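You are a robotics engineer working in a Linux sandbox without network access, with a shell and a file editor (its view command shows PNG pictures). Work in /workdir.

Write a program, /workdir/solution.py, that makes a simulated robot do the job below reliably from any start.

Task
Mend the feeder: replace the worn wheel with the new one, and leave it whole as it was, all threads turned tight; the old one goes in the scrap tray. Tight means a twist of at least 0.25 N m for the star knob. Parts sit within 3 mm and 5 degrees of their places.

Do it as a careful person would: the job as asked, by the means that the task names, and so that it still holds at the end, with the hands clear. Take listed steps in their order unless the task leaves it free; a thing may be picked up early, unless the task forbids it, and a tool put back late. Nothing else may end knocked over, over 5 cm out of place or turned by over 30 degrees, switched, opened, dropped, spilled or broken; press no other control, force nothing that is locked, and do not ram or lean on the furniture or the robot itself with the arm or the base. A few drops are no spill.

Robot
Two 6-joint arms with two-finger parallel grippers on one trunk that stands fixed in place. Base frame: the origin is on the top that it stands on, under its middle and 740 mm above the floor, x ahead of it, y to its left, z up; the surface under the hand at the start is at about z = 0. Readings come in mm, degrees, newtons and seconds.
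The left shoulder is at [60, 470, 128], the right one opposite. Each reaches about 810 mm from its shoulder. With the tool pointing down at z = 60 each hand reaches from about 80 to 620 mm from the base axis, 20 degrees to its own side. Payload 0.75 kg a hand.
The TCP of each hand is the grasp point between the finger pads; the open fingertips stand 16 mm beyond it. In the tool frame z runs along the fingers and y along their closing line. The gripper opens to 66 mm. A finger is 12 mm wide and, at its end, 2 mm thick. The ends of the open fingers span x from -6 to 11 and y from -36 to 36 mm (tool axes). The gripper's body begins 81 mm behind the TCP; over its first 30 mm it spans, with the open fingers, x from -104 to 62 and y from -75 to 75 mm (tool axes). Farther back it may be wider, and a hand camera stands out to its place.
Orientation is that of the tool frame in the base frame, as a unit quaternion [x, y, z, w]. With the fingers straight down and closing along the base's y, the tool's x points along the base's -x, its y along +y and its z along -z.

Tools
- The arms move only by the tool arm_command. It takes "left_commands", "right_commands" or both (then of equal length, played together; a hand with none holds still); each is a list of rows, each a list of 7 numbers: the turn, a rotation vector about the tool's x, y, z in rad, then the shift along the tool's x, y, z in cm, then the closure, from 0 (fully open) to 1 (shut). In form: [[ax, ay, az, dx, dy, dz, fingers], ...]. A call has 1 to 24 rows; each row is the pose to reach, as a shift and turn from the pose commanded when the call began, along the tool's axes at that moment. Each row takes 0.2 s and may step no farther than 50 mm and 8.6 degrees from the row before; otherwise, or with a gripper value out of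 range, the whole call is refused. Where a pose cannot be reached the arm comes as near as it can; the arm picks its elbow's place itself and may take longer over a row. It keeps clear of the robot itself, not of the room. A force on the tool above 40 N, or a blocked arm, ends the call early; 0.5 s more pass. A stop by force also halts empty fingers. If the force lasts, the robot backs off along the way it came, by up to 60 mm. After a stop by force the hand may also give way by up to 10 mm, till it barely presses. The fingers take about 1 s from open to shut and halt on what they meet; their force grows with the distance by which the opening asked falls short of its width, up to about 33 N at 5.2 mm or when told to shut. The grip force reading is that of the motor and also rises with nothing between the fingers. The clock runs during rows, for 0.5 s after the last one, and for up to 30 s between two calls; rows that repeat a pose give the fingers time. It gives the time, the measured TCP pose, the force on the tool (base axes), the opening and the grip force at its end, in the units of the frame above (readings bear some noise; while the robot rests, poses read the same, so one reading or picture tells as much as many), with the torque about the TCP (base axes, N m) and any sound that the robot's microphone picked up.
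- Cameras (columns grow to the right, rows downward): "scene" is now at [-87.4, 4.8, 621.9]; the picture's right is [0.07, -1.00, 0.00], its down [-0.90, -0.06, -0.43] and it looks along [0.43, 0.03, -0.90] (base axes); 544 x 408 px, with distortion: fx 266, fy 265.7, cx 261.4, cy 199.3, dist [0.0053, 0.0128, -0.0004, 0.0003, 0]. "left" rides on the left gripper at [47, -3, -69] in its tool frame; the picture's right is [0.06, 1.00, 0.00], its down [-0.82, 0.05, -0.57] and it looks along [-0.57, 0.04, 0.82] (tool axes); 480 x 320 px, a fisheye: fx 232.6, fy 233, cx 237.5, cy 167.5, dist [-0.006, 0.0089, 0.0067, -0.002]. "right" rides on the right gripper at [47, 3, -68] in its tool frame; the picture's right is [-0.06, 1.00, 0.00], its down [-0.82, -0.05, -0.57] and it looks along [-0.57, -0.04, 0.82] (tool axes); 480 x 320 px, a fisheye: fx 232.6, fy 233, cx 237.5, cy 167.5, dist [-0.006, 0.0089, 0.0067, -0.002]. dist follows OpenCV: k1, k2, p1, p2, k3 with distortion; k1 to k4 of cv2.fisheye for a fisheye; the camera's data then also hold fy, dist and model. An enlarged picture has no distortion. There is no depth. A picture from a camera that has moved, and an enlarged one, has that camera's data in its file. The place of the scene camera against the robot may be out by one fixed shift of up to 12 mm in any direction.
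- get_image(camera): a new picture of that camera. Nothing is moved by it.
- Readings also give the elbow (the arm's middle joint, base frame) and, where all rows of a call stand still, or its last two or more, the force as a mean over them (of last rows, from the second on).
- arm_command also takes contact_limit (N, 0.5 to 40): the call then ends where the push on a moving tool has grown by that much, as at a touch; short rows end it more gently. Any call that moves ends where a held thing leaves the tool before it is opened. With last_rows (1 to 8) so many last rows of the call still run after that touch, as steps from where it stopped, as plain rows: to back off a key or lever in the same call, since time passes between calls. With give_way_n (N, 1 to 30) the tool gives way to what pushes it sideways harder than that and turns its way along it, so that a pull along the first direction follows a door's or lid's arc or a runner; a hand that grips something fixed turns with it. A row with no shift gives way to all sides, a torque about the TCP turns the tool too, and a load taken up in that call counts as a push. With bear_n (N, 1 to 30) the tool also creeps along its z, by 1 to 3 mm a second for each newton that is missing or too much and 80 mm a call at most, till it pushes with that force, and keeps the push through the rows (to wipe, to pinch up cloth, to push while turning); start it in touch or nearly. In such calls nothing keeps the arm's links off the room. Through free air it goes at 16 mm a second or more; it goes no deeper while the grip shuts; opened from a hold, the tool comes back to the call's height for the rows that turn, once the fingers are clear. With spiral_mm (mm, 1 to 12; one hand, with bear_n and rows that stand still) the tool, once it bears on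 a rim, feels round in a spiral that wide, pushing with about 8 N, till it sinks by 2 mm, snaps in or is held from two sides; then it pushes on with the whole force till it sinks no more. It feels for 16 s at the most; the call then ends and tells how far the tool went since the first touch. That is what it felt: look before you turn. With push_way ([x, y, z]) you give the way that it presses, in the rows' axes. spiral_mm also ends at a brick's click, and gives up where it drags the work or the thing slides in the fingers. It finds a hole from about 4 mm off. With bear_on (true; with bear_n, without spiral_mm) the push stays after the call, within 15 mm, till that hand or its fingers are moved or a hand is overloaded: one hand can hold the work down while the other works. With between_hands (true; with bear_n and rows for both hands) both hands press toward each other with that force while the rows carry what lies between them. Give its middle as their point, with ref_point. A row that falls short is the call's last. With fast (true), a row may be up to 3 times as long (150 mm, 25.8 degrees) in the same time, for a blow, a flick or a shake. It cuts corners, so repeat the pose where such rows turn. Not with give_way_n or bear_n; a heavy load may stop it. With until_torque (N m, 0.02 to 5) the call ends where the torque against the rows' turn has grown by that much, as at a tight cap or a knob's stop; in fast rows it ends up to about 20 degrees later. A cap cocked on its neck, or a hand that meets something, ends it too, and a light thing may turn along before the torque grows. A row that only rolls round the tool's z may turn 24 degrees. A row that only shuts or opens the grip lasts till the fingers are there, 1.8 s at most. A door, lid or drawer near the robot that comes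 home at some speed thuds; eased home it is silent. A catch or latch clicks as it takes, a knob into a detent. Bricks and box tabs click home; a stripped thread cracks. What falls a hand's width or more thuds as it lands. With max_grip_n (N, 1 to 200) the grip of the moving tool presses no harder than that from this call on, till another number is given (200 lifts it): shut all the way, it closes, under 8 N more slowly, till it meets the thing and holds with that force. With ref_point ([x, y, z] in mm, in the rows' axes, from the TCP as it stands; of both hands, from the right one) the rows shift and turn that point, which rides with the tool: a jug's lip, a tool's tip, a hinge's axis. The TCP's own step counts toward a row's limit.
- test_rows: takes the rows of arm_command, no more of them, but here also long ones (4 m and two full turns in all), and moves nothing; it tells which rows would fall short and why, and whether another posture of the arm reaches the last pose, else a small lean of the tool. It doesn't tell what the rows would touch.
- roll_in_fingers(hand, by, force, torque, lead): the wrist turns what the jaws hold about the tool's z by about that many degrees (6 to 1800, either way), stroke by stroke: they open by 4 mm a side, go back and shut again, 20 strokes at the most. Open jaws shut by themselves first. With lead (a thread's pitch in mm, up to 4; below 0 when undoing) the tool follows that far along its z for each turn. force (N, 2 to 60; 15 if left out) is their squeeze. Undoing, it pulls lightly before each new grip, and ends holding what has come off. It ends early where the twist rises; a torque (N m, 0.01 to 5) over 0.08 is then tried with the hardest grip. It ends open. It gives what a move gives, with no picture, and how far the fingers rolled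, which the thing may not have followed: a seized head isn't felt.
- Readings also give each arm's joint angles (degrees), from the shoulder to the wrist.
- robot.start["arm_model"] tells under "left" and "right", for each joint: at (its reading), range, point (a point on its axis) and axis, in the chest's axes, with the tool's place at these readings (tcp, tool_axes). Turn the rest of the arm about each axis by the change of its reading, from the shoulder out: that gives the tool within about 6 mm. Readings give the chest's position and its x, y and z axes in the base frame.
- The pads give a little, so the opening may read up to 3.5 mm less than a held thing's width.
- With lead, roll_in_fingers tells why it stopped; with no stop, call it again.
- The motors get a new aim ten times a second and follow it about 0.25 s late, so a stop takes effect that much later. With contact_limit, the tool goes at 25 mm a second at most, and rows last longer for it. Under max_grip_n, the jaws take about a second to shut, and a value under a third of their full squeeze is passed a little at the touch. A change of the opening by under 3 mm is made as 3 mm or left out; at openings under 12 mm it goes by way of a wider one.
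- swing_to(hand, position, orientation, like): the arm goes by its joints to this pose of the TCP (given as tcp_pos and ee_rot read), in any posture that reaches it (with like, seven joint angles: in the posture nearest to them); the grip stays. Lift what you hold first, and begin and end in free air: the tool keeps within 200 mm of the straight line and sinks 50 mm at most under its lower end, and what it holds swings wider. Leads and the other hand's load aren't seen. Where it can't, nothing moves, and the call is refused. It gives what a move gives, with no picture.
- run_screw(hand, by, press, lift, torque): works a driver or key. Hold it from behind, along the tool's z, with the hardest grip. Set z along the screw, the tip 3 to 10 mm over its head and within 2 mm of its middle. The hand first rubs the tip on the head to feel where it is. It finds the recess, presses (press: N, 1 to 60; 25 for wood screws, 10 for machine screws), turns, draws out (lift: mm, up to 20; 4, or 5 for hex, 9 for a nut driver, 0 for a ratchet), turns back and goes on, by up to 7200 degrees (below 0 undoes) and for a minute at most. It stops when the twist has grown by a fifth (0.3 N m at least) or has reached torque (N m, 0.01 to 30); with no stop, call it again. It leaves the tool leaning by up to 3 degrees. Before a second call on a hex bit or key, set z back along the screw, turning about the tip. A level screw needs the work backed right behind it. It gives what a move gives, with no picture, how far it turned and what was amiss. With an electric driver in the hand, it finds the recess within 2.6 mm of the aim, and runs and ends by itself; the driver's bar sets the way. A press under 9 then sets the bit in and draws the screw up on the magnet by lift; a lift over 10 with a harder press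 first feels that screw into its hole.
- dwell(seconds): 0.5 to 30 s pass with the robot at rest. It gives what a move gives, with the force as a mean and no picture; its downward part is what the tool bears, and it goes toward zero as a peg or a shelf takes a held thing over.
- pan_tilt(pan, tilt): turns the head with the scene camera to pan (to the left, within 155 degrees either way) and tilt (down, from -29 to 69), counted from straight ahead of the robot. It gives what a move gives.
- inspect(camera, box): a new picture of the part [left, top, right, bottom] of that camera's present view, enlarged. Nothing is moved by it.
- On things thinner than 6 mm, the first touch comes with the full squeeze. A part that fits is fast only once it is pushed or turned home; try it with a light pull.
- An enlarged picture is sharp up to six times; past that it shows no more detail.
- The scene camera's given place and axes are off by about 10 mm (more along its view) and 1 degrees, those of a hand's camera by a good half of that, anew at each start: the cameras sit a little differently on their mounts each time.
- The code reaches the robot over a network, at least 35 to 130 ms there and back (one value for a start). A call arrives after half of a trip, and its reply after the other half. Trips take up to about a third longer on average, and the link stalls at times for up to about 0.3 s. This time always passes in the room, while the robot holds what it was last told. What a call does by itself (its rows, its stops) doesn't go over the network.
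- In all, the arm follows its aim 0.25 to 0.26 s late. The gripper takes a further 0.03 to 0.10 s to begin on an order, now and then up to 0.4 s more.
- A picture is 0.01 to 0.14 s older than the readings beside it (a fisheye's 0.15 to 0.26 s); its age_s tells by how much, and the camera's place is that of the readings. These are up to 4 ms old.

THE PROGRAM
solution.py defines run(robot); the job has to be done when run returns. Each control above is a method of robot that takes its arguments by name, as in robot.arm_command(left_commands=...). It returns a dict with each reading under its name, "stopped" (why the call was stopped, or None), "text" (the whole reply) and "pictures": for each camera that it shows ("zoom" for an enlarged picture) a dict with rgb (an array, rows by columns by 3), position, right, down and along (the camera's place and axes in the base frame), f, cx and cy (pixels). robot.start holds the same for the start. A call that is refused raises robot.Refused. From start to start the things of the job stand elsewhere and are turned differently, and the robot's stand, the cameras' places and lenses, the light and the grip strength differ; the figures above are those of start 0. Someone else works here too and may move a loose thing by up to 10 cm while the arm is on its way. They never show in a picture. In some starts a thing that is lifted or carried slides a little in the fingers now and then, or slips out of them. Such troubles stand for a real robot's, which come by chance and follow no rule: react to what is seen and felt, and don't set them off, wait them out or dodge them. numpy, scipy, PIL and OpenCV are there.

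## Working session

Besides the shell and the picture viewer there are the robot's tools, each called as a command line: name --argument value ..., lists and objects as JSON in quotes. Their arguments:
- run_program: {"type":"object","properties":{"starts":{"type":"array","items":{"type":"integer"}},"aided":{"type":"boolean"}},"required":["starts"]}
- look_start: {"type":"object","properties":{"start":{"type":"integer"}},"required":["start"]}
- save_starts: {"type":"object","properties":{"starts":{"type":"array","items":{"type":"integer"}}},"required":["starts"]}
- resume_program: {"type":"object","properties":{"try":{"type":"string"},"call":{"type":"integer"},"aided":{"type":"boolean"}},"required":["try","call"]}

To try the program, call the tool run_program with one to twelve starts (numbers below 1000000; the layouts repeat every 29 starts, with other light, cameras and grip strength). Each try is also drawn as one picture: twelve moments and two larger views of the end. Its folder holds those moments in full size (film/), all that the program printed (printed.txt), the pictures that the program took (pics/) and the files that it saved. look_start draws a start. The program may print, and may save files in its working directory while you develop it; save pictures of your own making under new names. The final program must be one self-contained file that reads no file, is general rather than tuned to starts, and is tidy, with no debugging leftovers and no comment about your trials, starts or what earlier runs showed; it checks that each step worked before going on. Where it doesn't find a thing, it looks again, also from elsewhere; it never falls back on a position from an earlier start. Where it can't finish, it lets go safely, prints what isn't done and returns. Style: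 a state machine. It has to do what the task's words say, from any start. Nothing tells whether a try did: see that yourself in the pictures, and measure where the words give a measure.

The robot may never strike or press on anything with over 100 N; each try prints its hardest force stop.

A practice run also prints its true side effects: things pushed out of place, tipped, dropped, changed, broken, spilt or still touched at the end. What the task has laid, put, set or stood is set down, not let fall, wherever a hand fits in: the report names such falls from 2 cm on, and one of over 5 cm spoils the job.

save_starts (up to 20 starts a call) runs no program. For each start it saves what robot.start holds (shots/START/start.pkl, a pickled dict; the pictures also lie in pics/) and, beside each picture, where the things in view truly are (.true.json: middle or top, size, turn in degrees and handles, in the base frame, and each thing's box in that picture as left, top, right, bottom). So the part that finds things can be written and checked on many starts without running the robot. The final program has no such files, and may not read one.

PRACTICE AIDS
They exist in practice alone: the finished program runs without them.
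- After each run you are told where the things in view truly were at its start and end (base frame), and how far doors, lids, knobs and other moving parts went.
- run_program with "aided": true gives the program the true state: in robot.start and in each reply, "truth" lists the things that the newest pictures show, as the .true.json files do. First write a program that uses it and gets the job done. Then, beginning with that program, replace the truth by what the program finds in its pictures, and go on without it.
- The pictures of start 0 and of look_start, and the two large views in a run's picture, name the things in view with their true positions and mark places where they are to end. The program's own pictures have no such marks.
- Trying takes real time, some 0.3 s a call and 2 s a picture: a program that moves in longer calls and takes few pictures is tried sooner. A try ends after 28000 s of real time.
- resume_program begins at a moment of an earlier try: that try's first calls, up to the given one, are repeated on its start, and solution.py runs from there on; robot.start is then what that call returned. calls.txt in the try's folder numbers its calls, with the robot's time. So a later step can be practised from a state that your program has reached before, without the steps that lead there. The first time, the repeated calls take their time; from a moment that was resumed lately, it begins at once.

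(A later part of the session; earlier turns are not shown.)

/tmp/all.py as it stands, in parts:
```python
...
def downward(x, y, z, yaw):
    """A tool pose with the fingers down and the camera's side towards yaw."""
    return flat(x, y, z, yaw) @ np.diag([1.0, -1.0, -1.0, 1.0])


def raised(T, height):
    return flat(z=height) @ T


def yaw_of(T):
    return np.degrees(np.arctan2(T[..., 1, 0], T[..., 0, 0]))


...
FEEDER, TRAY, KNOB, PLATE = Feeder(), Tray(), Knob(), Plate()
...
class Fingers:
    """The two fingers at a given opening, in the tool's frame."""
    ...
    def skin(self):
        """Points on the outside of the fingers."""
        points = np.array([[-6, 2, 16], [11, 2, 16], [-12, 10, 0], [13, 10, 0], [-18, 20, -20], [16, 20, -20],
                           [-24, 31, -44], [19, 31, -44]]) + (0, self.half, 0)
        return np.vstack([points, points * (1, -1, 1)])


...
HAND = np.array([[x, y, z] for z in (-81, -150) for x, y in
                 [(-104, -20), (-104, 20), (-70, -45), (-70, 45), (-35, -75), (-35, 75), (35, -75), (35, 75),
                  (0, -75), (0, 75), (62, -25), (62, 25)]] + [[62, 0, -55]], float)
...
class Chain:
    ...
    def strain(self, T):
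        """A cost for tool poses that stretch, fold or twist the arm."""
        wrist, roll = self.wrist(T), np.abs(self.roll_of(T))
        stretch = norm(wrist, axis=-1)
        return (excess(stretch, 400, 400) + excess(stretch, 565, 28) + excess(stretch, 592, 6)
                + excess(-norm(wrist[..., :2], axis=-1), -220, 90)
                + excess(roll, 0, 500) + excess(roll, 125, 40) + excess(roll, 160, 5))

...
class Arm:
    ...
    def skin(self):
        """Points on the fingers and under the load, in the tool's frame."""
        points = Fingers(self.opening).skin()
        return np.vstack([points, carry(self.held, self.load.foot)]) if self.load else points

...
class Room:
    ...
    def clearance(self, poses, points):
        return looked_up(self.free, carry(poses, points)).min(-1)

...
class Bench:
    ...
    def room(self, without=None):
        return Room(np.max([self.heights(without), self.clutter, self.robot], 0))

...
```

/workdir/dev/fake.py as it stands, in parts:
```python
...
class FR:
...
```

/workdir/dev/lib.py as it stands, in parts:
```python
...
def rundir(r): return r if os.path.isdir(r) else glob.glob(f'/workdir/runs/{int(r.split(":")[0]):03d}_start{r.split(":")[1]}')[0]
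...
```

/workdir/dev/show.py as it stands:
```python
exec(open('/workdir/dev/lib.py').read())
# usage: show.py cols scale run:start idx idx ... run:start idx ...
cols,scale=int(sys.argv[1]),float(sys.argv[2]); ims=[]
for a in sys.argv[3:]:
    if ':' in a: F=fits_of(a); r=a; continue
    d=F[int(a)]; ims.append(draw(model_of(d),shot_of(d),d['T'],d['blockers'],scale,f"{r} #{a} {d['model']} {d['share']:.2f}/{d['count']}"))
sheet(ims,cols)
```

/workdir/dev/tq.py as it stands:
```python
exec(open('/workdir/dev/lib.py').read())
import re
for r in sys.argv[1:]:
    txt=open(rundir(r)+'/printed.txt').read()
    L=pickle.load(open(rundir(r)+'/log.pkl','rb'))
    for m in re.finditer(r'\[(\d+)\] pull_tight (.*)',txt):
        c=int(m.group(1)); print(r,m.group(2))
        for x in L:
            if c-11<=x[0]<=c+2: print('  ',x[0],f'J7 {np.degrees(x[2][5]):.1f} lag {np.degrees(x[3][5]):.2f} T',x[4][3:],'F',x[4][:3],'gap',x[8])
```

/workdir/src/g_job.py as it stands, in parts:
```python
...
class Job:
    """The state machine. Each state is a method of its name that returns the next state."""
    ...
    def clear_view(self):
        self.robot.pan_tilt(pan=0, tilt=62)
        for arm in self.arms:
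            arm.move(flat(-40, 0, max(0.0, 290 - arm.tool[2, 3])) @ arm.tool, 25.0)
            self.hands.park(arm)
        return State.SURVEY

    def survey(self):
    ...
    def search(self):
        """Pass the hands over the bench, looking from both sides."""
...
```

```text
truly, at the end (base frame, mm): strap feeder middle [306.0, -47.0, 42.0], turned -42.0 degrees; new wheel middle [286.0, -27.0, 46.0], turned -132.0 degrees; bridge plate middle [304.0, -45.0, 73.0], turned -42.0 degrees; star knob middle [357.0, -92.0, 77.0], turned -4.0 degrees; worn wheel middle [236.0, 241.0, 16.0], turned -86.0 degrees; scrap tray top [237.0, 241.0, 4.0], turned -101.0 degrees; scrap tray middle [237.0, 241.0, 20.0], turned -101.0 degrees; supplies carton middle [590.0, -525.0, 65.0], turned -86.0 degrees; tape roll middle [600.0, 505.0, 24.0], turned 0.0 degrees
t 1.16
   [700] settle right [-0.37  0.18  0.65  0.21  0.2  -0.38] F [-6.6 -8.6 -0.9]
   [702] roll -72 False gap 36.8 F [-7.3 -7.6  0.1] T [-0.08  0.28  0.14]
   [704] roll 71 False gap 49.8 F [-3.6 -2.1  0.9] T [-0.04 -0.06 -0.05]
    [705] #137 right sees star knob 0.82/124 off [-0.07 -0.39 -0.22  0.11 -0.23 19.31] sd [0.23 0.16 0.2  0.58 0.7  0.44] exp 6.6 0.3s
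   [705] knob_height 0.94
   [707] roll -72 False gap 34.1 F [-3.5 -3.4  2.9] T [ 0.28 -0.34  0.15]
   [709] roll 72 False gap 50.2 F [-0.4  0.7  0.7] T [-0.02 -0.09 -0.11]
    [710] #138 right sees star knob 0.82/124 off [-0.48 -0.36 -0.32  0.1  -0.41 19.89] sd [0.23 0.15 0.19 0.57 0.71 0.44] exp 6.7 0.3s
   [710] knob_height 0.62
   [713] settle right [ 0.16 -0.29  0.82 -0.12  0.04  0.08] F [ 8.3 10.3 -0.6]
   [715] STOPPED stopped in row 8 (right hand): the torque grew by the amount asked; the commanded pose is now the measured one
   [715] roll -72 True gap 36.8 F [-2.1 -1.7 -0.3] T [ 0.09  0.   -0.5 ]
   [718] pull_tight 0.46 running 0.14
   [722] regain_aim right [ 0.01 -1.84 -0.66 -0.06 -0.43  0.63] [ 0.   -1.17 -0.52  0.    0.    0.  ]
   [723] travel right [373.72 -77.83 127.8  -24.  ] miss [ 1.69 -1.34 -1.6  -0.27  0.14 -0.1 ] J7 -105 stretch 521 gap 49.8
    [724] #139 right sees feeder 0.89/171 off [-0.01  0.12 -0.16 -0.02  0.08 -0.07] sd [0.12 0.12 0.19 0.23 0.22 0.08] exp 8.3 0.2s
    [725] #140 right sees star knob 0.84/122 off [-0.25  0.06  0.36  0.61 -0.03 37.83] sd [0.17 0.21 0.28 0.74 0.65 0.43] exp 1.0 0.2s
The star knob is tight, with 0.46 N m.
== [725] survey  t=976s
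   [727] travel right [ 240.1 -479.4  230.   180. ] miss [ 1.13 -0.47 -0.41 -0.14  0.08 -0.39] J7 -3 stretch 340 gap 49.8
    [729] #141 scene sees feeder 0.85/193 off [ 3.75 -1.72 -6.48  0.23 -0.45 -0.87] sd [0.89 0.14 1.12 0.19 0.21 0.11] exp 10.0 0.3s
   [729] find feeder True [321.43 -34.35   0.   -39.74]
    [730] #142 scene sees scrap tray 0.88/179 off [-2.66 -2.01  5.11 -0.08 -0.64  0.  ] sd [0.62 0.47 0.94 0.16 0.21 0.09] exp 10.0 0.2s
   [730] find scrap tray True [241.83 244.98   0.    80.23]
    [731] #143 scene sees worn wheel 1.00/126 off [ 3.03  2.29 -5.75  0.49 -0.86  0.09] sd [1.61 1.27 2.65 0.76 0.76 1.68] exp 10.0 0.1s
   [731] find worn wheel True [244.42 247.41   4.   -84.27]
The feeder is mended.
right sag [ 0.   -0.37 -0.52  0.    0.    0.  ] band [0.25 0.43 0.42 0.18 0.22 0.3 ]
left sag [ 0.   -0.44 -0.52  0.    0.    0.  ] band [0.25 0.45 0.42 0.18 0.22 0.3 ]
calls 731 real 984s cpu 35s

start 14: the program ran to its end; ended at 783 s after 723 calls; force stops 0; side effects: none; picture: runs/018_start14/film.png
truly, at the start (base frame, mm): strap feeder middle [203.0, -33.0, 42.0], turned -169.0 degrees; new wheel middle [268.0, -175.0, 12.0], turned -52.0 degrees; bridge plate middle [205.0, -33.0, 73.0], turned -169.0 degrees; star knob middle [136.0, -46.0, 77.0], turned -169.0 degrees; worn wheel middle [230.0, -28.0, 46.0], turned -169.0 degrees; scrap tray top [223.0, 247.0, 4.0], turned -67.0 degrees; leaflet middle [510.0, 96.0, 133.0], turned -94.0 degrees; scrap tray middle [223.0, 247.0, 20.0], turned -67.0 degrees
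truly, at the end (base frame, mm): strap feeder middle [203.0, -34.0, 42.0], turned -169.0 degrees; new wheel middle [230.0, -28.0, 46.0], turned -79.0 degrees; bridge plate middle [204.0, -33.0, 73.0], turned -168.0 degrees; star knob middle [136.0, -47.0, 77.0], turned -132.0 degrees; worn wheel middle [224.0, 249.0, 16.0], turned 129.0 degrees; scrap tray top [223.0, 247.0, 4.0], turned -67.0 degrees; scrap tray middle [223.0, 247.0, 20.0], turned -67.0 degrees; supplies carton middle [590.0, -525.0, 65.0], turned -86.0 degrees; tape roll middle [600.0, 505.0, 24.0], turned 0.0 degrees
.75
   [694] settle right [ 0.41 -0.78  0.4  -0.06  0.02  0.13] F [ 1.5 10.9 -1.1]
   [696] roll -72 False gap 36.4 F [ 0.4  4.2 -0.5] T [-0.24  0.11  0.11]
   [698] roll 72 False gap 50.7 F [ 0.5  0.8 -3. ] T [ 0.11  0.06 -0.12]
    [699] #140 right sees star knob 0.70/105 off [ 0.08 -0.72 -0.26 -0.47  0.16  7.54] sd [0.21 0.26 0.26 0.61 0.63 0.49] exp 6.6 0.3s
   [699] knob_height 0.48
   [701] settle right [ 0.26  0.74 -0.44 -0.09 -0.13 -0.43] F [ -2.  -10.   -0.3]
   [703] roll -72 False gap 36.0 F [ 0.1 -1.4  3. ] T [0.   0.16 0.13]
   [705] roll 71 False gap 50.0 F [-1.1 -7.  -1.2] T [ 0.08 -0.06 -0.06]
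    [706] #141 right sees star knob 0.76/112 off [-0.06 -0.83 -0.14 -0.58  0.35  7.98] sd [0.19 0.26 0.25 0.64 0.59 0.47] exp 6.7 0.3s
   [706] knob_height 0.35
   [708] STOPPED stopped in row 6 (right hand): the torque grew by the amount asked; the commanded pose is now the measured one
   [708] roll -72 True gap 34.7 F [0.8 4.5 3.8] T [ 0.07  0.01 -0.2 ]
   [710] pull_tight 0.45 running 0.11
   [714] regain_aim right [-0.04 -1.89 -0.77  0.06 -0.17  0.07] [ 0.   -1.05 -0.52  0.    0.    0.  ]
   [715] travel right [ 122.6   -27.23  127.8  -156.  ] miss [ 0.24  0.4   0.01 -0.08 -0.05 -0.25] J7 58 stretch 473 gap 49.6
    [716] #142 right sees feeder 0.92/173 off [ 0.    0.   -0.45  0.09  0.    0.07] sd [0.12 0.12 0.2  0.26 0.14 0.08] exp 8.2 0.2s
    [717] #143 right sees star knob 0.80/115 off [-0.14 -0.02  0.17  0.27  0.72 36.26] sd [0.26 0.19 0.33 0.64 0.78 0.45] exp 1.0 0.2s
The star knob is tight, with 0.45 N m.
== [717] survey  t=903s
   [719] travel right [ 240.2 -479.4  230.   180. ] miss [ 0.89 -0.88 -0.37 -0.04 -0.15 -0.2 ] J7 -3 stretch 358 gap 49.6
    [721] #144 scene sees feeder 0.98/271 off [-1.24 -0.78  2.54 -0.06  0.59  0.5 ] sd [0.48 0.13 0.85 0.24 0.2  0.08] exp 10.0 0.2s
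   [721] find feeder True [ 189.11  -13.06    0.   -167.97]
    [722] #145 scene sees scrap tray 0.72/147 off [-0.58 -0.54  1.29 -0.17  0.5   0.01] sd [0.65 0.7  0.98 0.27 0.85 0.22] exp 10.0 0.2s
   [722] find scrap tray True [202.31 267.18   0.   114.49]
    [723] #146 scene sees worn wheel 0.92/136 off [-1.14 -1.1   2.53 -0.38  1.19  0.  ] sd [1.49 1.37 2.77 0.81 0.89 2.06] exp 10.0 0.1s
   [723] find worn wheel True [204.46 269.99   4.   129.83]
The feeder is mended.
right sag [ 0.   -0.47 -0.52  0.    0.    0.  ] band [0.25 0.46 0.42 0.18 0.22 0.3 ]
left sag [ 0.   -0.49 -0.52  0.    0.    0.  ] band [0.25 0.47 0.42 0.18 0.22 0.3 ]
calls 723 real 909s cpu 34s

start 15: the program ran to its end; ended at 817 s after 714 calls; force stops 0; side effects: none; picture: runs/018_start15/film.png
truly, at the start (base frame, mm): strap feeder middle [151.0, 1.0, 42.0], turned -98.0 degrees; new wheel middle [87.0, -287.0, 12.0], turned 175.0 degrees; bridge plate middle [151.0, 3.0, 73.0], turned -98.0 degrees; star knob middle [141.0, -67.0, 77.0], turned -98.0 degrees; worn wheel middle [155.0, 28.0, 46.0], turned -98.0 degrees; scrap tray top [267.0, 228.0, 4.0], turned -79.0 degrees; leaflet middle [416.0, -157.0, 133.0], turned -106.0 degrees; scrap tray middle [267.0, 228.0, 20.0], turned -79.0 degrees
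truly, at the end (base frame, mm): strap feeder middle [151.0, 0.0, 42.0], turned -98.0 degrees; new wheel middle [155.0, 28.0, 46.0], turned 172.0 degrees; bridge plate middle [151.0, 2.0, 73.0], turned -98.0 degrees; star knob middle [141.0, -67.0, 77.0], turned -62.0 degrees; worn wheel middle [267.0, 227.0, 16.0], turned -94.0 degrees; scrap tray top [267.0, 228.0, 4.0], turned -79.0 degrees; supplies carton middle [490.0, -525.0, 65.0], turned -86.0 degrees; scrap tray middle [267.0, 228.0, 20.0], turned -79.0 degrees; tape roll middle [500.0, 505.0, 24.0], turned 0.0 degrees; leaflet middle [416.0, -157.0, 133.0], turned -106.0 degrees
] settle right [ 0.48  0.2  -0.58 -0.19 -0.17 -0.56] F [-1.6 -6.5  0.3]
   [685] roll -72 False gap 34.4 F [-2.8 -8.8 -0.5] T [ 0.13 -0.31  0.17]
   [687] roll 71 False gap 50.3 F [-1.4 -2.6 -0.7] T [-0.07  0.01 -0.09]
    [688] #137 right sees star knob 0.86/117 off [-0.46  0.69 -0.54  0.35  0.27 -8.57] sd [0.18 0.23 0.21 0.7  0.6  0.58] exp 6.6 0.3s
   [688] knob_height 0.09
   [690] roll -72 False gap 36.6 F [-1.3 -6.2  0.8] T [0.31 0.11 0.2 ]
   [692] roll 72 False gap 49.6 F [-1.3 -6.4  0.3] T [ 0.11 -0.01 -0.12]
    [693] #138 right sees star knob 0.89/120 off [-0.32  0.19 -0.09  0.26  0.45 -8.9 ] sd [0.18 0.23 0.21 0.72 0.62 0.58] exp 6.7 0.3s
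   [693] knob_height 0.01
   [694] settle right [-0.21 -0.5  -0.79 -0.05  0.15  0.32] F [ 3.6  9.9 -0.8]
   [696] STOPPED stopped in row 5 (right hand): the torque grew by the amount asked; the commanded pose is now the measured one
   [696] roll -72 True gap 34.0 F [-2.9 -2.6 -0.3] T [ 0.41 -0.45 -0.51]
   [701] pull_tight 0.46 running 0.18
   [705] regain_aim right [ 0.01 -1.48 -0.98  0.13 -0.    0.22] [ 0.   -1.   -0.52  0.    0.    0.  ]
   [706] travel right [144.51 -60.57 127.8  -84.  ] miss [-0.09 -0.16 -1.82 -0.29  0.06 -0.33] J7 -18 stretch 458 gap 50.0
    [707] #139 right sees feeder 0.88/155 off [ 0.52 -0.18 -0.35 -0.05  0.03  0.02] sd [0.12 0.14 0.2  0.13 0.24 0.08] exp 8.5 0.3s
    [708] #140 right sees star knob 0.82/120 off [ -0.24   0.06   0.27  -0.58   0.1  -35.4 ] sd [0.17 0.24 0.3  0.75 0.6  0.44] exp 1.0 0.2s
The star knob is tight, with 0.46 N m.
== [708] survey  t=946s
   [710] travel right [ 239.9 -479.4  230.   180. ] miss [ 1.61  0.24  0.95  0.18 -0.1  -0.34] J7 -3 stretch 347 gap 50.0
    [712] #141 scene sees feeder 0.96/263 off [-6.73 -0.35 17.92  0.79  0.04  0.02] sd [0.21 0.09 0.4  0.15 0.16 0.07] exp 10.0 0.3s
   [712] find feeder True [152.85   6.92   0.   -97.05]
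    [713] #142 scene sees scrap tray 0.88/180 off [  9.5    6.58 -17.3    1.07   1.53   0.01] sd [0.6  0.5  0.94 0.26 0.14 0.13] exp 10.0 0.2s
   [713] find scrap tray True [260.47 237.3    0.   102.1 ]
    [714] #143 scene sees worn wheel 0.86/123 off [-11.92  -8.21  21.03   1.09   0.26   0.38] sd [1.81 1.32 2.78 0.84 0.82 1.76] exp 10.0 0.1s
   [714] find worn wheel True [270.05 243.26   4.   -92.94]
The feeder is mended.
right sag [ 0.   -0.42 -0.52  0.    0.    0.  ] band [0.25 0.44 0.42 0.18 0.22 0.3 ]
left sag [ 0.   -0.45 -0.52  0.    0.    0.  ] band [0.25 0.46 0.42 0.18 0.22 0.3 ]
calls 714 real 954s cpu 34s
```

```bash
cd /workdir; python3 dev/tq.py 18:8 18:9 18:12 18:13 18:10 | cut -c1-100; grep "bridge plate" runs/018_start7/printed.txt | head -8 | cut -c1-150; python3 dev/show.py 3 1.0 18:7 52 53 54
```

```text
18:8 0.56 running 0.15
   743 J7 9.5 lag 0.80 T [-0.08  0.08  0.13] F [ 5.8  9.3 -0.2] gap 36.5
   744 J7 10.1 lag 0.20 T [ 0.15 -0.04  0.07] F [ 3.3  5.1 -1.9] gap 49.6
   745 J7 -61.1 lag -0.69 T [-0.13  0.02 -0.11] F [ 7.4 11.   0. ] gap 49.6
   747 J7 -62.0 lag -0.48 T [ 0.06 -0.11 -0.11] F [ -6.4 -10.4  -0.5] gap 49.6
   748 J7 -62.0 lag -0.42 T [ 0.39 -0.21 -0.19] F [ -6.8 -10.3  -1.1] gap 35.7
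   749 J7 -31.6 lag -0.00 T [ 0.17 -0.05 -0.57] F [-3.6 -3.6 -1. ] gap 34.2
   750 J7 -31.7 lag 1.59 T [ 0.32 -0.38 -0.05] F [-4.5 -7.3 -3.2] gap 34.2
   751 J7 -31.3 lag 2.69 T [ 0.25 -0.22  0.54] F [-1.1 -1.9 -1.7] gap 34.2
   752 J7 -29.9 lag 2.73 T [ 0.29 -0.18  0.54] F [-2.7 -4.3 -2.6] gap 34.2
   753 J7 -28.3 lag 2.69 T [ 0.3  -0.19  0.58] F [-2.1 -4.7 -4. ] gap 34.2
   754 J7 -26.9 lag 2.75 T [-0.13  0.03  0.71] F [2.  1.4 0.1] gap 34.2
   755 J7 -26.0 lag 1.88 T [-0.14 -0.03  0.18] F [0.9 1.4 0.9] gap 50.2
   756 J7 -26.9 lag 1.12 T [ 0.1  -0.08 -0.13] F [-1.1 -0.5 -5.6] gap 50.2
18:9 0.46 running 0.14
   696 J7 -30.4 lag -0.39 T [ 0.16  0.04 -0.15] F [ -2.7 -10.9  -1.1] gap 50.4
   697 J7 -30.6 lag -0.21 T [-0.05  0.12 -0.07] F [-1.8 -2.7  2.4] gap 36.7
   698 J7 40.5 lag 0.64 T [-0.22 -0.24  0.21] F [-0.9 -3.3  1.6] gap 36.7
   699 J7 40.4 lag 0.72 T [-0.09  0.11  0.01] F [0.7 4.  1.2] gap 49.9
   700 J7 -29.2 lag -0.59 T [-0.13  0.03 -0.13] F [0.1 2.5 1.3] gap 49.9
   702 J7 -29.7 lag -0.17 T [-0.34  0.24  0.03] F [0.8 3.3 2. ] gap 34.6
   703 J7 0.0 lag -0.00 T [-0.12  0.02 -0.49] F [-0.4  4.6  2.3] gap 34.3
   704 J7 0.0 lag 1.50 T [-0.04 -0.31  0.13] F [-0.2  1.1  0. ] gap 34.3
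   705 J7 0.7 lag 2.36 T [-0.17  0.17  0.59] F [2.5 3.9 1.7] gap 34.3
   706 J7 1.9 lag 2.62 T [-0.17  0.1   0.6 ] F [2.5 2.9 1. ] gap 34.3
   707 J7 3.2 lag 1.36 T [-0.1   0.07  0.12] F [0.2 4.  0.7] gap 50.2
   708 J7 2.7 lag 0.61 T [ 0.12 -0.07 -0.11] F [-0.1 -0.1 -5.1] gap 50.2
18:12 0.47 running 0.17
   691 J7 18.2 lag 0.71 T [-0.03 -0.22  0.17] F [ 1.4  1.7 -0.5] gap 36.8
   692 J7 18.8 lag 0.08 T [ 0.09 -0.06  0.15] F [1.2 1.2 0.6] gap 49.6
   693 J7 -52.8 lag -0.57 T [-0.13 -0.05 -0.12] F [0.6 2.3 1.6] gap 49.6
   695 J7 -53.1 lag -0.35 T [ 0.19 -0.03 -0.12] F [ 0.9 -0.7  0.5] gap 35.4
   696 J7 -25.1 lag 0.00 T [ 0.09 -0.44 -0.43] F [-1.5  0.3 -0.5] gap 34.2
   697 J7 -25.1 lag 1.49 T [0.05 0.13 0.22] F [ 0.9 -0.3 -0.3] gap 34.2
   698 J7 -24.0 lag 1.87 T [0.01 0.33 0.46] F [ 1.4 -0.8  0.9] gap 34.2
   699 J7 -22.9 lag 2.25 T [ 0.23 -0.15  0.56] F [ 0.5 -2.1 -2.4] gap 34.2
   700 J7 -21.5 lag 2.40 T [-0.25  0.14  0.6 ] F [ 2.   3.  -0.6] gap 34.2
   701 J7 -19.9 lag 2.34 T [ 0.14 -0.14  0.6 ] F [-0.5 -2.7 -2.4] gap 34.2
   702 J7 -18.6 lag 2.52 T [-0.27  0.    0.64] F [1.5 2.6 1.1] gap 34.2
   703 J7 -17.4 lag 1.30 T [ 0.12 -0.05  0.18] F [-0.5 -2.5 -1.1] gap 50.2
   704 J7 -18.0 lag 0.45 T [ 0.16  0.01 -0.14] F [-0.5 -0.1 -6.3] gap 50.2
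18:13 0.46 running 0.14
   707 J7 -66.4 lag 0.84 T [ 0.28 -0.34  0.15] F [-3.5 -3.4  2.9] gap 34.1
   708 J7 -66.1 lag 0.56 T [0.04 0.02 0.02] F [-0.5 -2.3 -0.3] gap 50.2
   709 J7 -136.8 lag -0.34 T [-0.02 -0.09 -0.11] F [-0.4  0.7  0.7] gap 50.2
   711 J7 -137.6 lag -0.30 T [ 0.04 -0.08 -0.13] F [ 8.   8.5 -0.9] gap 50.2
   712 J7 -137.6 lag -0.30 T [ 0.   -0.07 -0.08] F [-0.8 -3.1 -3.6] gap 50.2
   713 J7 -137.7 lag -0.23 T [-0.07  0.04 -0.07] F [ 8.3 10.3 -0.6] gap 50.2
   714 J7 -137.7 lag -0.19 T [ 0.03 -0.05 -0.11] F [ 1.8  1.8 -0.4] gap 36.7
   715 J7 -83.4 lag -0.00 T [ 0.09  0.   -0.5 ] F [-2.1 -1.7 -0.3] gap 36.8
   716 J7 -83.7 lag 1.75 T [ 0.26 -0.13 -0.01] F [-1.9 -1.6  0. ] gap 36.7
   717 J7 -83.0 lag 2.57 T [-0.04  0.16  0.59] F [-0.1 -2.1 -0.4] gap 36.7
   718 J7 -82.0 lag 3.09 T [-0.06 -0.02  0.6 ] F [-1.6 -3.7  0.5] gap 36.8
   719 J7 -80.6 lag 1.73 T [ 0.1  -0.01  0.08] F [-3.6 -4.5 -1.3] gap 49.8
   720 J7 -81.6 lag 1.11 T [ 0.05 -0.05 -0.07] F [ 0.2  0.1 -5. ] gap 49.8
18:10 0.65 running 0.13
   677 J7 -125.1 lag -0.32 T [ 0.21  0.08 -0.1 ] F [-0.5 -4.   0.8] gap 35.3
   678 J7 -54.3 lag 0.95 T [-0.2   0.07  0.16] F [2.8 2.5 3.2] gap 35.1
   679 J7 -53.6 lag 0.19 T [-0.06  0.1   0.08] F [1.2 2.6 1.2] gap 50.3
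   680 J7 -125.7 lag -0.17 T [-0.02 -0.04 -0.06] F [-0.8 -1.3  0.4] gap 50.3
   682 J7 -125.7 lag -0.10 T [-0.1   0.06 -0.09] F [ 3.5  8.  -2.1] gap 50.3
   683 J7 -125.7 lag -0.09 T [ 0.11 -0.04 -0.12] F [ 3.   6.9 -2.6] gap 50.3
   684 J7 -125.8 lag -0.05 T [-0.17  0.14  0.03] F [4.4 8.7 0.4] gap 35.8
   685 J7 -78.5 lag 0.00 T [ 0.15  0.04 -0.17] F [ 0.5 -1.8  0.1] gap 35.3
   686 J7 -78.5 lag 1.50 T [-0.21  0.21  0.4 ] F [2.9 4.6 2.3] gap 35.1
   687 J7 -77.3 lag 1.80 T [-0.35  0.39  0.78] F [4.3 5.3 2.1] gap 35.1
   688 J7 -76.2 lag 0.72 T [ 0.02 -0.1   0.13] F [0.2 1.1 0.3] gap 50.3
   689 J7 -76.4 lag 0.16 T [ 0.11  0.01 -0.03] F [ 0.1 -0.3 -5.2] gap 50.3
    [272] #50 right sees bridge plate 0.81/119 off [ 0.43 -0.12  1.15  0.1  -0.14  0.  ] sd [0.21 0.21 0.16 0.37 0.89 0.12] exp 2.0 0.2s
   [272] spot_for bridge plate [ 344. -392.    0.  -80.] None
    [274] #51 right sees bridge plate 0.65/96 BAD off [-0.1  -0.01 -0.04 -0.1   0.5  -0.05] sd [0.23 0.26 0.17 0.3  1.07 0.14] exp 2.0 0.2s
    [275] #52 right sees bridge plate 0.63/93 BAD off [-0.1  -0.04 -0.06 -0.07  0.49 -0.04] sd [0.23 0.3  0.17 0.32 1.06 0.15] exp 6.0 1.0s
Could not take the bridge plate off: the bridge plate has shifted in the fingers.
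   [275] spot_for bridge plate [ 344. -392.    0.  -80.] None
    [277] #53 right sees bridge plate 0.64/94 BAD off [-0.1  -0.01 -0.04 -0.11  0.5  -0.06] sd [0.23 0.26 0.17 0.3  1.06 0.14] exp 2.0 0.2s
    [278] #54 right sees bridge plate 0.63/93 BAD off [-0.1  -0.03 -0.05 -0.09  0.5  -0.06] sd [0.22 0.3  0.17 0.32 1.05 0.14] exp 6.0 0.9s
```

View /tmp/a.png

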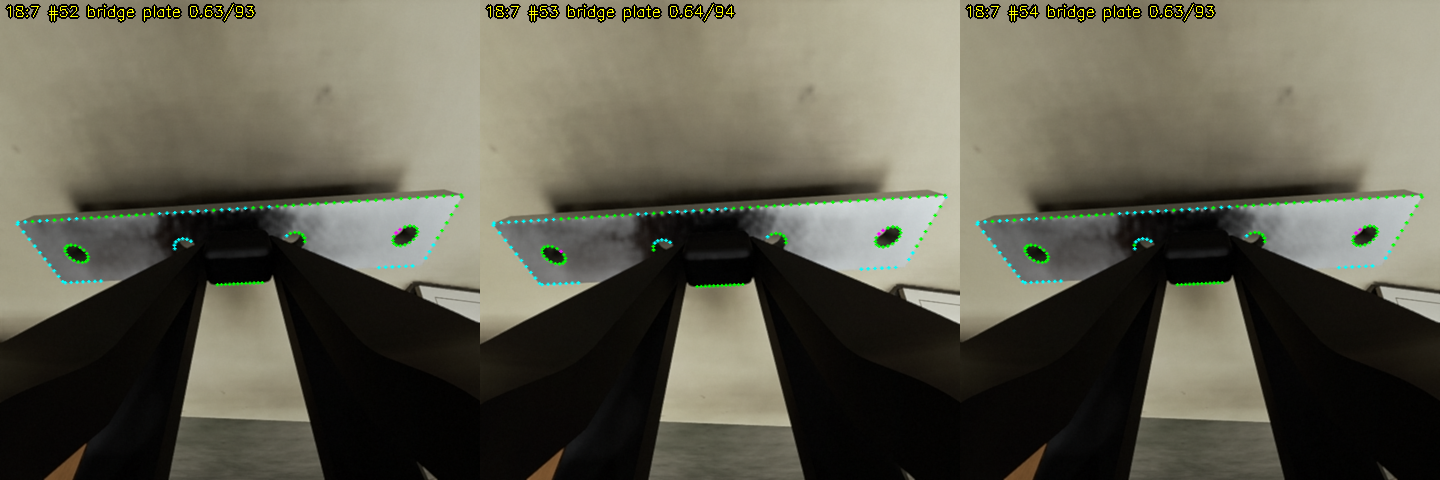

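```bash
cd /workdir; cat > dev/stat.py <<'EOF'
exec(open('/workdir/dev/lib.py').read())
import re,collections
def trace(d):
    return open(d+'/trace.txt').read() if os.path.exists(d+'/trace.txt') else open(d+'/printed.txt').read()
S=collections.defaultdict(list)
for run in sys.argv[1:]:
  for d in sorted(glob.glob(f'/workdir/runs/{int(run):03d}_start*'),key=lambda d:int(d.split('start')[-1])):
    n=d.split('start')[-1]; t=trace(d); ev=[]
    for l in t.split('\n'):
        m=re.search(r'#(\d+) (\w+) sees ([a-z ]+) ([\d.]+)/(\d+)( BAD)?',l)
        if m:
            if not m.group(6): S[('scene' if m.group(2)=='scene' else 'hand',m.group(3))].append((float(m.group(4)),int(m.group(5)),f'{run}:{n}#{m.group(1)}'))
            elif int(m.group(1))>2: ev.append(f'#{m.group(1)} {m.group(2)} {m.group(3)} {m.group(4)}/{m.group(5)}')
        if re.search('Could not|SOUND|wiggle|Not done|Traceback|search  t',l) or ('STOPPED' in l and 'torque' not in l): ev.append(l.strip()[:110])
    print(f'{run}:{n}',re.findall(r'calls \d+',t),'; '.join(ev)[:900])
for k in sorted(S):
    v=sorted(S[k]); print(k,len(v),'median',v[len(v)//2][0],'low',v[:3],'mincount',min(x[1] for x in v))
EOF
python3 dev/stat.py 16 18; cat > /tmp/t3.py <<'EOF'
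exec(open('/workdir/dev/fake.py').read().split("if __name__")[0])
import io,contextlib
for n in (0,1,5,13):
    R=FR(n); job=Job(R)
    with contextlib.redirect_stdout(io.StringIO()):
        T0=0; job.clear_view(); job.survey()
    h=job.hands; arm=job.arms[0]
    axis = (h.feeder @ KNOB.seat @ KNOB.grasps[0])[:3, 3]; yaws = np.arange(0, 360, 12); T=np.array([downward(*axis, yaw) for yaw in yaws]); room=job.bench.room(KNOB)
    print(n,'feeder yaw',yaw_of(h.feeder)); print(' strain',arm.chain.strain(raised(T,40)).round(1)); print(' skin',room.clearance(T,Fingers(50).skin()).round()); print(' hand',room.clearance(T,HAND).round())
EOF
python3 /tmp/t3.py
```

```text
16:0 ['calls 707'] 
16:1 ['calls 749'] 
16:2 ['calls 690'] 
16:3 ['calls 706'] #72 right new wheel 0.03/5; #73 right new wheel 0.02/3; Could not fit the new wheel: the new wheel is not where it was.
18:4 ['calls 760'] #49 left feeder 0.50/123; [542] wiggle 0.6 [167.02  41.39  95.87 -71.13] F [ 0.6 -0.6  1.2]
18:5 ['calls 773'] [549] wiggle 0.6 [ 195.62 -202.56   96.85  -47.74] F [ 0.9 -1.2  0.7]
18:6 ['calls 717'] 
18:7 ['calls 302'] #51 right bridge plate 0.65/96; #52 right bridge plate 0.63/93; Could not take the bridge plate off: the bridge plate has shifted in the fingers.; #53 right bridge plate 0.64/94; #54 right bridge plate 0.63/93; Could not free the hands: the bridge plate has shifted in the fingers.; #55 right bridge plate 0.65/96; #56 right bridge plate 0.63/93; Could not free the hands: the bridge plate has shifted in the fingers.; #57 right bridge plate 0.66/97; #58 right bridge plate 0.64/94; Could not free the hands: the bridge plate has shifted in the fingers.; #59 right bridge plate 0.65/96; #60 right bridge plate 0.65/96; Could not free the hands: the bridge plate has shifted in the fingers.;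 #61 right bridge plate 0.64/94; #62 right bridge plate 0.64/94; Could not free the hands: the bridge plate has shifted in the fingers.; Not done: put the worn wheel in the scrap tray; fit the new wheel; put th
18:8 ['calls 767'] #4 scene new wheel 0.17/32
18:9 ['calls 719'] #99 right star knob 0.00/0
18:10 ['calls 700'] 
18:11 ['calls 750'] #4 scene new wheel 0.17/32; #72 left new wheel 0.00/0; #73 left new wheel 0.02/3; Could not fit the new wheel: the new wheel is not where it was.; #76 scene new wheel 0.17/31
18:12 ['calls 715'] #87 right bridge plate 0.62/68
18:13 ['calls 731'] 
18:14 ['calls 723'] #4 scene new wheel 0.16/32; #5 scene new wheel 0.46/68; #8 right feeder 0.38/77; [393] wiggle 0.6 [ 218.6    -6.7    64.45 -167.37] F [4.3 4.8 1.4]
18:15 ['calls 714'] 
('hand', 'bridge plate') 136 median 0.96 low [(0.74, 81, '16:3#98'), (0.75, 92, '18:10#89'), (0.75, 103, '18:6#89')] mincount 71
('hand', 'feeder') 290 median 0.94 low [(0.77, 113, '18:7#9'), (0.81, 222, '18:13#60'), (0.81, 226, '18:11#61')] mincount 110
('hand', 'new wheel') 96 median 0.99 low [(0.84, 123, '18:8#78'), (0.91, 131, '16:2#75'), (0.91, 133, '18:8#76')] mincount 123
('hand', 'scrap tray') 15 median 0.98 low [(0.98, 118, '18:4#63'), (0.98, 120, '18:11#63'), (0.98, 120, '18:15#62')] mincount 118
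('hand', 'star knob') 1115 median 0.85 low [(0.63, 92, '18:7#10'), (0.63, 93, '18:9#11'), (0.64, 85, '18:14#13')] mincount 79
('hand', 'worn wheel') 50 median 0.93 low [(0.81, 117, '18:9#61'), (0.83, 122, '16:1#61'), (0.84, 117, '18:5#61')] mincount 117
('scene', 'bridge plate') 47 median 0.97 low [(0.82, 184, '16:2#83'), (0.82, 184, '18:5#56'), (0.82, 185, '16:2#69')] mincount 184
('scene', 'feeder') 109 median 0.93 low [(0.74, 163, '16:1#0'), (0.75, 187, '18:11#0'), (0.76, 175, '18:8#0')] mincount 163
('scene', 'new wheel') 64 median 1.0 low [(0.99, 156, '18:11#5'), (0.99, 156, '18:15#4'), (0.99, 156, '18:15#46')] mincount 156
('scene', 'scrap tray') 109 median 0.89 low [(0.63, 129, '16:3#151'), (0.63, 129, '16:3#54'), (0.65, 132, '18:14#69')] mincount 129
('scene', 'star knob') 94 median 0.95 low [(0.87, 108, '18:8#2'), (0.87, 124, '18:14#2'), (0.88, 122, '18:10#2')] mincount 108
('scene', 'worn wheel') 62 median 0.91 low [(0.84, 120, '18:4#102'), (0.84, 120, '18:4#149'), (0.84, 121, '18:4#88')] mincount 120
0 feeder yaw -97.0
 strain [ 0.1  0.1  0.1  0.3  0.6  2.5 14.4  5.6  0.8  0.4  0.1  0.1  0.1  0.1  0.1  0.   0.   0.   0.   0.   0.   0.   0.   0.   0.   0.   0.   0.   0.   0.1]
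 skin [-12. -20. -16.  -8.  -4.   6.   8.   8.   6.  -4.  -8. -12. -16. -16. -12. -20. -16. -12.  -4.   4.   4.   6.   8.   8.   6.  -4.  -8. -12. -20. -16.]
 hand [ 90. 101. 111. 117. 112. 116. 121. 117. 112. 113. 122. 131. 126. 124. 122. 125. 126. 122. 117. 112. 116. 121. 117. 112. 113. 114. 100.  92.  88.  93.]
1 feeder yaw -85.0
 strain [ 0.2  0.3  0.6  1.3 10.1  9.1  1.1  0.6  0.3  0.2  0.2  0.1  0.1  0.1  0.1  0.1  0.1  0.1  0.1  0.1  0.1  0.1  0.1  0.1  0.1  0.1  0.1  0.1  0.1  0.2]
 skin [-14. -12. -16. -14. -11.  -6.   6.   8.   8.   8.  -4.  -4.  -8. -16. -18. -12. -16. -18. -11.  -6.   4.   8.   8.   8.   8.   4.  -4.  -4. -12. -16.]
 hand [154. 157. 147. 141. 137. 146. 146. 141. 137. 144. 138. 125. 117. 118. 117. 121. 135. 141. 141. 137. 146. 146. 141. 137. 144. 154. 156. 149. 148. 149.]
5 feeder yaw -96.00000000000001
 strain [ 0.1  0.1  0.2  0.6  2.2 13.8  6.   0.8  0.4  0.1  0.1  0.   0.   0.   0.   0.   0.   0.   0.   0.   0.   0.   0.   0.   0.   0.   0.   0.   0.   0. ]
 skin [-11. -20. -16.  -8.  -4.   4.   8.   8.   8.   6.  -6. -11. -14. -16. -12. -18. -16. -12.  -4.   4.   4.   8.   8.   8.   8.   4.  -6. -11. -18. -16.]
 hand [152. 154. 149. 137. 129. 129. 127. 131. 142. 154. 149. 151. 157. 157. 153. 152. 154. 166. 166. 169. 169. 170. 167. 167. 159. 149. 151. 157. 157. 153.]
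13 feeder yaw -41.0
 strain [ 0.2  0.3  0.6  1.8 12.2  7.3  1.   0.5  0.2  0.2  0.1  0.1  0.1  0.1  0.1  0.1  0.1  0.1  0.1  0.1  0.1  0.1  0.1  0.1  0.1  0.1  0.1  0.1  0.1  0.1]
 skin [ -6.  -8. -14. -17. -14. -14. -17. -11.  -9.   4.   6.   9.   9.   6.  -4.  -8. -11. -17. -11. -13. -17. -14.  -9.  -4.   4.   6.   9.   9.   6.   6.]
 hand [108. 108. 111. 108. 105. 102. 100. 104. 104. 102. 100. 101.  86.  81.  77.  77.  76.  80.  80.  94. 102. 100. 104. 104. 102. 100. 104. 105. 112. 110.]
```

```bash
cd /workdir; cat > /tmp/t4.py <<'EOF'
exec(open('/workdir/dev/lib.py').read())
import re
for r in sys.argv[1:]:
    t=open(rundir(r)+'/printed.txt').read(); print('###',r); out=''
    for l in t.split('\n'):
        if l.startswith('=='): 
            if 'survey' not in l: out+='\n'+l.split()[2]+': '
        m=re.search(r'(right|left) sees (star knob|feeder) .* off \[(.*?)\]',l)
        if m:
            v=[float(x) for x in m.group(3).split()]; out+=('F' if m.group(2)=='feeder' else '')+f'({v[0]:.1f},{v[1]:.1f}) '
    print(out)
EOF
python3 /tmp/t4.py 16:1 18:13 18:11; grep -B12 -A8 "wiggle" runs/018_start4/printed.txt | cut -c1-170;  grep -B8 -A4 "wiggle" runs/018_start14/printed.txt | cut -c1-170; python3 dev/show.py 3 1.0 18:4 49 50 18:14 8 9 18:9 99 100
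```

```text
### 16:1

clear_view: 
undo_knob: F(18.2,-6.1) F(-0.1,0.6) (-0.0,-0.0) F(-0.1,-1.0) (0.5,0.4) (0.3,0.8) (0.4,1.2) (-0.5,-0.3) (0.2,1.0) (0.1,1.2) (0.7,1.3) (0.4,1.1) (0.1,1.0) (0.3,1.2) (-0.1,1.3) (0.3,0.7) (0.1,0.4) (0.2,0.9) (0.3,0.4) (0.1,1.0) (-0.0,0.3) (0.3,0.4) (0.6,0.8) (0.5,0.7) (0.5,0.6) (-0.0,1.4) (0.8,1.5) (-0.5,0.1) (0.2,0.8) (0.3,0.8) (0.1,0.6) (0.2,0.7) (0.5,1.1) (-0.7,0.5) (-2.1,-0.5) (1.0,-0.7) (-0.0,0.1) (-0.6,0.1) 
lift_plate: F(-0.6,-1.9) F(-0.3,-0.7) 
scrap_wheel: F(10.3,0.1) F(-0.2,-0.2) 
fit_wheel: F(1.3,1.0) F(-0.9,0.1) F(0.2,0.4) 
fit_plate: F(-0.5,-0.3) F(0.2,0.3) F(0.7,0.5) 
start_knob: (5.2,1.3) (-0.3,-0.2) (2.3,0.8) F(-0.6,0.2) (-0.0,0.0) F(-0.4,-0.2) (0.0,-0.0) 
tighten_knob: F(0.2,-0.1) F(0.0,-0.0) (-0.4,0.1) F(-0.1,-0.2) (-0.3,0.2) (-0.7,0.7) (-0.2,0.0) (-0.5,0.1) (-0.2,0.6) (-0.7,0.8) (-0.5,0.9) (-0.4,0.2) (-0.1,0.7) (-0.2,0.6) (-0.3,0.4) (-0.2,0.5) (0.2,0.9) (-0.1,0.7) (-0.6,0.3) (0.3,0.6) (0.3,0.1) (-0.1,0.7) (0.6,0.2) (0.2,-0.4) (0.1,0.2) (0.1,0.2) (0.7,1.1) (-0.2,0.2) (-0.0,0.7) (0.5,0.5) (0.8,-0.3) (0.2,-0.6) (0.1,-0.1) (0.2,0.6) F(0.4,0.2) (-0.2,0.1) 
### 18:13

clear_view: 
undo_knob: F(-18.0,-11.9) F(-0.1,0.5) (0.1,-0.2) F(0.3,-0.2) (-0.1,0.3) (-0.1,0.5) (-0.3,0.9) (-0.5,0.2) (-0.1,0.5) (-0.4,0.1) (-0.4,0.5) (0.3,1.4) (0.2,0.3) (-0.2,0.7) (-0.4,0.0) (0.1,0.4) (-0.2,0.3) (-0.3,-0.0) (-0.6,0.7) (-0.3,0.6) (-0.6,0.6) (-0.5,-0.0) (-0.6,0.3) (-0.6,0.1) (-0.3,0.0) (-0.4,-0.1) (-0.3,-0.0) (-0.3,0.1) (0.1,-0.2) (-0.5,-0.1) (-0.4,0.1) (-0.7,-0.3) (-0.7,-1.4) (-1.6,-1.9) (-1.7,-1.7) (4.5,0.9) (0.1,0.1) (0.1,0.2) 
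lift_plate: F(-0.3,-1.6) F(-0.1,0.2) 
scrap_wheel: F(-10.7,-0.3) F(-0.0,0.4) 
fit_wheel: F(1.0,1.4) F(-0.5,-0.3) F(0.1,-0.0) 
fit_plate: F(0.5,0.1) F(-0.6,0.1) F(0.0,0.1) 
start_knob: (1.9,-0.6) (0.5,0.0) (1.3,0.6) F(-1.1,0.2) (0.0,0.0) F(-0.2,-0.3) (-0.1,-0.0) 
tighten_knob: F(-0.3,0.2) F(0.3,-0.2) (-0.2,-0.0) F(0.3,0.1) (-0.1,-0.1) (-0.8,0.1) (-0.2,-0.0) (-0.4,-0.2) (-0.5,-0.3) (-0.3,-0.5) (-0.1,0.0) (-0.6,0.1) (-0.7,-0.1) (-0.9,0.1) (-0.0,-0.1) (-0.1,-0.6) (0.2,0.1) (0.3,-0.3) (0.4,-0.0) (-0.1,-0.2) (-0.5,-0.4) (-0.1,-1.1) (-0.2,-1.2) (-0.0,-0.6) (-0.3,-0.6) (0.2,-0.7) (0.4,-0.3) (-0.0,-1.0) (0.3,0.1) (0.2,-0.3) (-0.1,-0.5) (-0.1,-0.3) (-0.1,-0.4) (-0.5,-0.4) F(-0.0,0.1) (-0.2,0.1) 
### 18:11

clear_view: 
undo_knob: F(-7.9,-13.7) F(0.2,0.0) (0.2,-0.1) F(0.5,0.2) (-0.0,0.0) (-0.2,0.0) (0.1,0.9) (-0.5,0.2) (-0.5,0.6) (0.5,1.4) (0.3,0.9) (-0.2,-0.1) (-0.1,0.5) (-0.1,0.3) (0.0,0.5) (0.4,0.7) (-0.1,0.8) (0.4,0.6) (0.2,1.0) (0.3,0.3) (0.3,1.4) (-0.5,0.9) (0.3,0.8) (-0.1,0.6) (0.2,0.6) (0.2,0.6) (0.1,0.6) (-0.0,0.4) (-0.4,0.0) (0.2,0.7) (-0.4,0.2) (0.1,0.3) (-1.6,-1.0) (-2.2,-1.8) (-1.7,-1.6) (-0.3,-0.1) (0.0,0.0) (-0.3,-0.7) 
lift_plate: F(-10.7,-14.1) F(-0.0,0.1) 
scrap_wheel: F(0.4,0.5) F(0.1,0.4) 
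fit_wheel: 
recover: 
fit_wheel: F(-0.7,-0.0) F(0.2,0.4) F(0.2,-0.2) 
fit_plate: F(-0.9,0.7) F(0.6,-0.4) F(0.2,0.6) 
start_knob: (3.4,5.0) (0.2,0.0) (0.1,0.1) F(-1.1,-0.7) (0.0,-0.1) F(-0.8,0.2) (-0.0,0.0) 
tighten_knob: F(1.0,-0.8) F(-0.1,0.1) (-0.4,-0.0) F(0.2,0.1) (-0.3,0.0) (-0.7,0.0) (-0.4,0.1) (-0.5,-0.6) (-0.1,0.2) (-0.4,0.2) (-0.2,0.3) (-0.2,0.5) (-0.5,0.2) (-0.5,-0.1) (-0.9,-0.3) (-0.7,-0.6) (-0.5,0.0) (-0.8,-0.2) (-0.8,-0.1) (-0.2,-0.2) (1.0,0.2) (-0.1,-0.0) (0.2,1.0) (-0.1,0.0) (0.9,1.0) (0.7,0.7) (-0.0,-0.5) (0.1,0.2) (-0.1,-0.9) (-0.4,-0.1) (0.6,0.1) (0.1,-0.5) (1.2,0.9) (-0.1,0.1) F(-0.3,-0.2) (0.2,0.1) 
   [529] slide right left 0.5 push 16 [ 0.17  0.29  0.52  0.1  -0.   -0.21] F [ 1.7 -0.6 -5.6] drag [5.6 6.8 5.6] [3.1 3.4 2.7]
    [530] #106 right sees star knob 0.93/103 off [ 0.01  0.09 -0.48 -0.12 -0.1   0.06] sd [0.2  0.31 0.28 0.6  0.77 0.67] exp 2.0 0.1s
   [530] see_load [ -0.09  -0.01 -21.48   0.12  -0.1    0.  ] 0.1 gap 36.8
   [531] travel right [158.38  68.72 120.78 -72.  ] miss [-1.61  3.66  2.12  0.51 -0.13  0.12] J7 -29 stretch 558 gap 36.8
    [532] #107 right sees feeder 0.95/165 off [-0.43 -0.53  0.45 -0.22  0.24  0.04] sd [0.12 0.11 0.24 0.16 0.17 0.07] exp 8.8 0.2s
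    [533] #108 right sees star knob 0.94/103 off [ 0.02  0.08 -0.17  0.03 -0.03 -0.01] sd [0.2  0.26 0.25 0.6  0.74 0.66] exp 2.0 0.1s
   [533] see_load [ -0.15   0.04 -21.65   0.15  -0.08   0.  ] 0.1 gap 36.8
    [535] #109 right sees feeder 0.93/130 off [ 0.16 -0.17  0.32 -0.04 -0.29 -0.06] sd [0.12 0.16 0.25 0.22 0.25 0.06] exp 1.3 0.1s
    [536] #110 right sees star knob 0.93/102 off [ 0.01  0.    0.01  0.06 -0.04 -0.05] sd [0.2  0.26 0.25 0.61 0.74 0.67] exp 2.0 0.2s
   [536] see_load [ -0.15   0.05 -21.64   0.21  -0.04   0.  ] 0.0 gap 36.8
   [537] settle right [ 0.25 -0.11  0.16 -0.19 -0.06 -0.06] F [0.8 3.8 2.7]
   [541] slide right left 12.8 push 9 [ -1.55   0.28 -12.81  -0.24   0.25  -0.28] F [ 1.7  3.  12.6] drag [5.6 6.8 5.6] [3.4 2.7 1.9]
   [542] wiggle 0.6 [167.02  41.39  95.87 -71.13] F [ 0.6 -0.6  1.2]
   [547] slide right left 4.3 push 9 [ 0.65 -1.5  -4.28 -0.65  0.08  0.09] F [ 1.7 11.3 13.9] drag [5.6 6.8 5.6] [3.4 2.7 1.9]
   [548] roll -72 False gap 36.8 F [-1.   2.7  8.4] T [-0.09 -0.38  0.17]
== [551] tighten_knob  t=671s
   [552] travel right [167.57  40.29 157.8  -72.  ] miss [ 0.19  1.67  0.9   0.31 -0.16  0.05] J7 -30 stretch 550 gap 49.8
    [553] #111 right sees feeder 0.95/215 off [ 0.32  0.2   0.07  0.03  0.01 -0.02] sd [0.09 0.14 0.18 0.15 0.15 0.05] exp 2.2 0.1s
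   [554] travel right [167.57  40.29 123.8  -72.  ] miss [-0.14 -0.86 -3.02 -0.45  0.11 -0.11] J7 -30 stretch 538 gap 49.8
    [555] #112 right sees feeder 0.94/208 off [-0.15 -0.02 -0.09 -0.12 -0.01  0.03] sd [0.09 0.13 0.16 0.14 0.16 0.05] exp 1.2 0.1s
    [556] #113 right sees star knob 0.84/113 off [-0.31  0.72  3.13  0.25 -0.01 46.41] sd [0.21 0.25 0.32 0.67 0.76 0.57] exp 1.0 0.2s
    [377] #77 right sees feeder 0.92/151 off [-0.36 -0.19  0.44 -0.04  0.31 -0.07] sd [0.27 0.11 0.22 0.22 0.27 0.1 ] exp 4.0 0.1s
    [378] #78 right sees new wheel 0.97/142 off [ 0.    0.03 -0.03  0.07  0.06 -0.15] sd [0.12 0.11 0.12 0.31 0.26 0.94] exp 2.0 0.1s
   [378] see_load [  2.47  -0.02 -19.98   0.07  -0.11   0.  ] 179.6 gap 51.0
    [380] #79 right sees feeder 0.99/133 off [ 0.12 -0.06 -0.16 -0.03  0.02  0.02] sd [0.24 0.11 0.22 0.15 0.25 0.1 ] exp 1.2 0.1s
    [381] #80 right sees new wheel 0.98/143 off [-0.01 -0.02  0.02 -0.03  0.03  0.22] sd [0.12 0.11 0.12 0.31 0.26 0.94] exp 2.0 0.1s
   [381] see_load [  2.48  -0.01 -19.97   0.1   -0.14   0.  ] 179.9 gap 51.0
   [382] settle right [-0.14  0.31 -0.7  -0.16  0.03  0.02] F [ 6.4 12.4 -1.7]
   [392] slide right left 26.1 push 9 [ -0.22  -0.59 -26.11  -0.43   0.21   0.15] F [ 3.2  3.4 12.7] drag [6.7 6.  5.6] [3.3 3.  3.7]
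   [393] wiggle 0.6 [ 218.6    -6.7    64.45 -167.37] F [4.3 4.8 1.4]
   [401] slide right left 5.5 push 9 [ 0.22 -0.16 -5.46 -0.18 -0.02  0.06] F [-1.4 -3.  15.2] drag [6.7 6.  5.6] [2.4 4.6 3.4]
    [405] #81 right sees feeder 0.91/210 off [ 0.01 -0.13  0.19 -0.09  0.05  0.07] sd [0.1  0.09 0.13 0.12 0.11 0.07] exp 1.6 0.1s
    [406] #82 right sees new wheel 0.96/133 off [-0.34  0.58  0.36  0.13 -0.08 -0.1 ] sd [0.15 0.13 0.18 0.39 0.34 1.13] exp 1.0 0.1s
== [406] survey  t=467s
```

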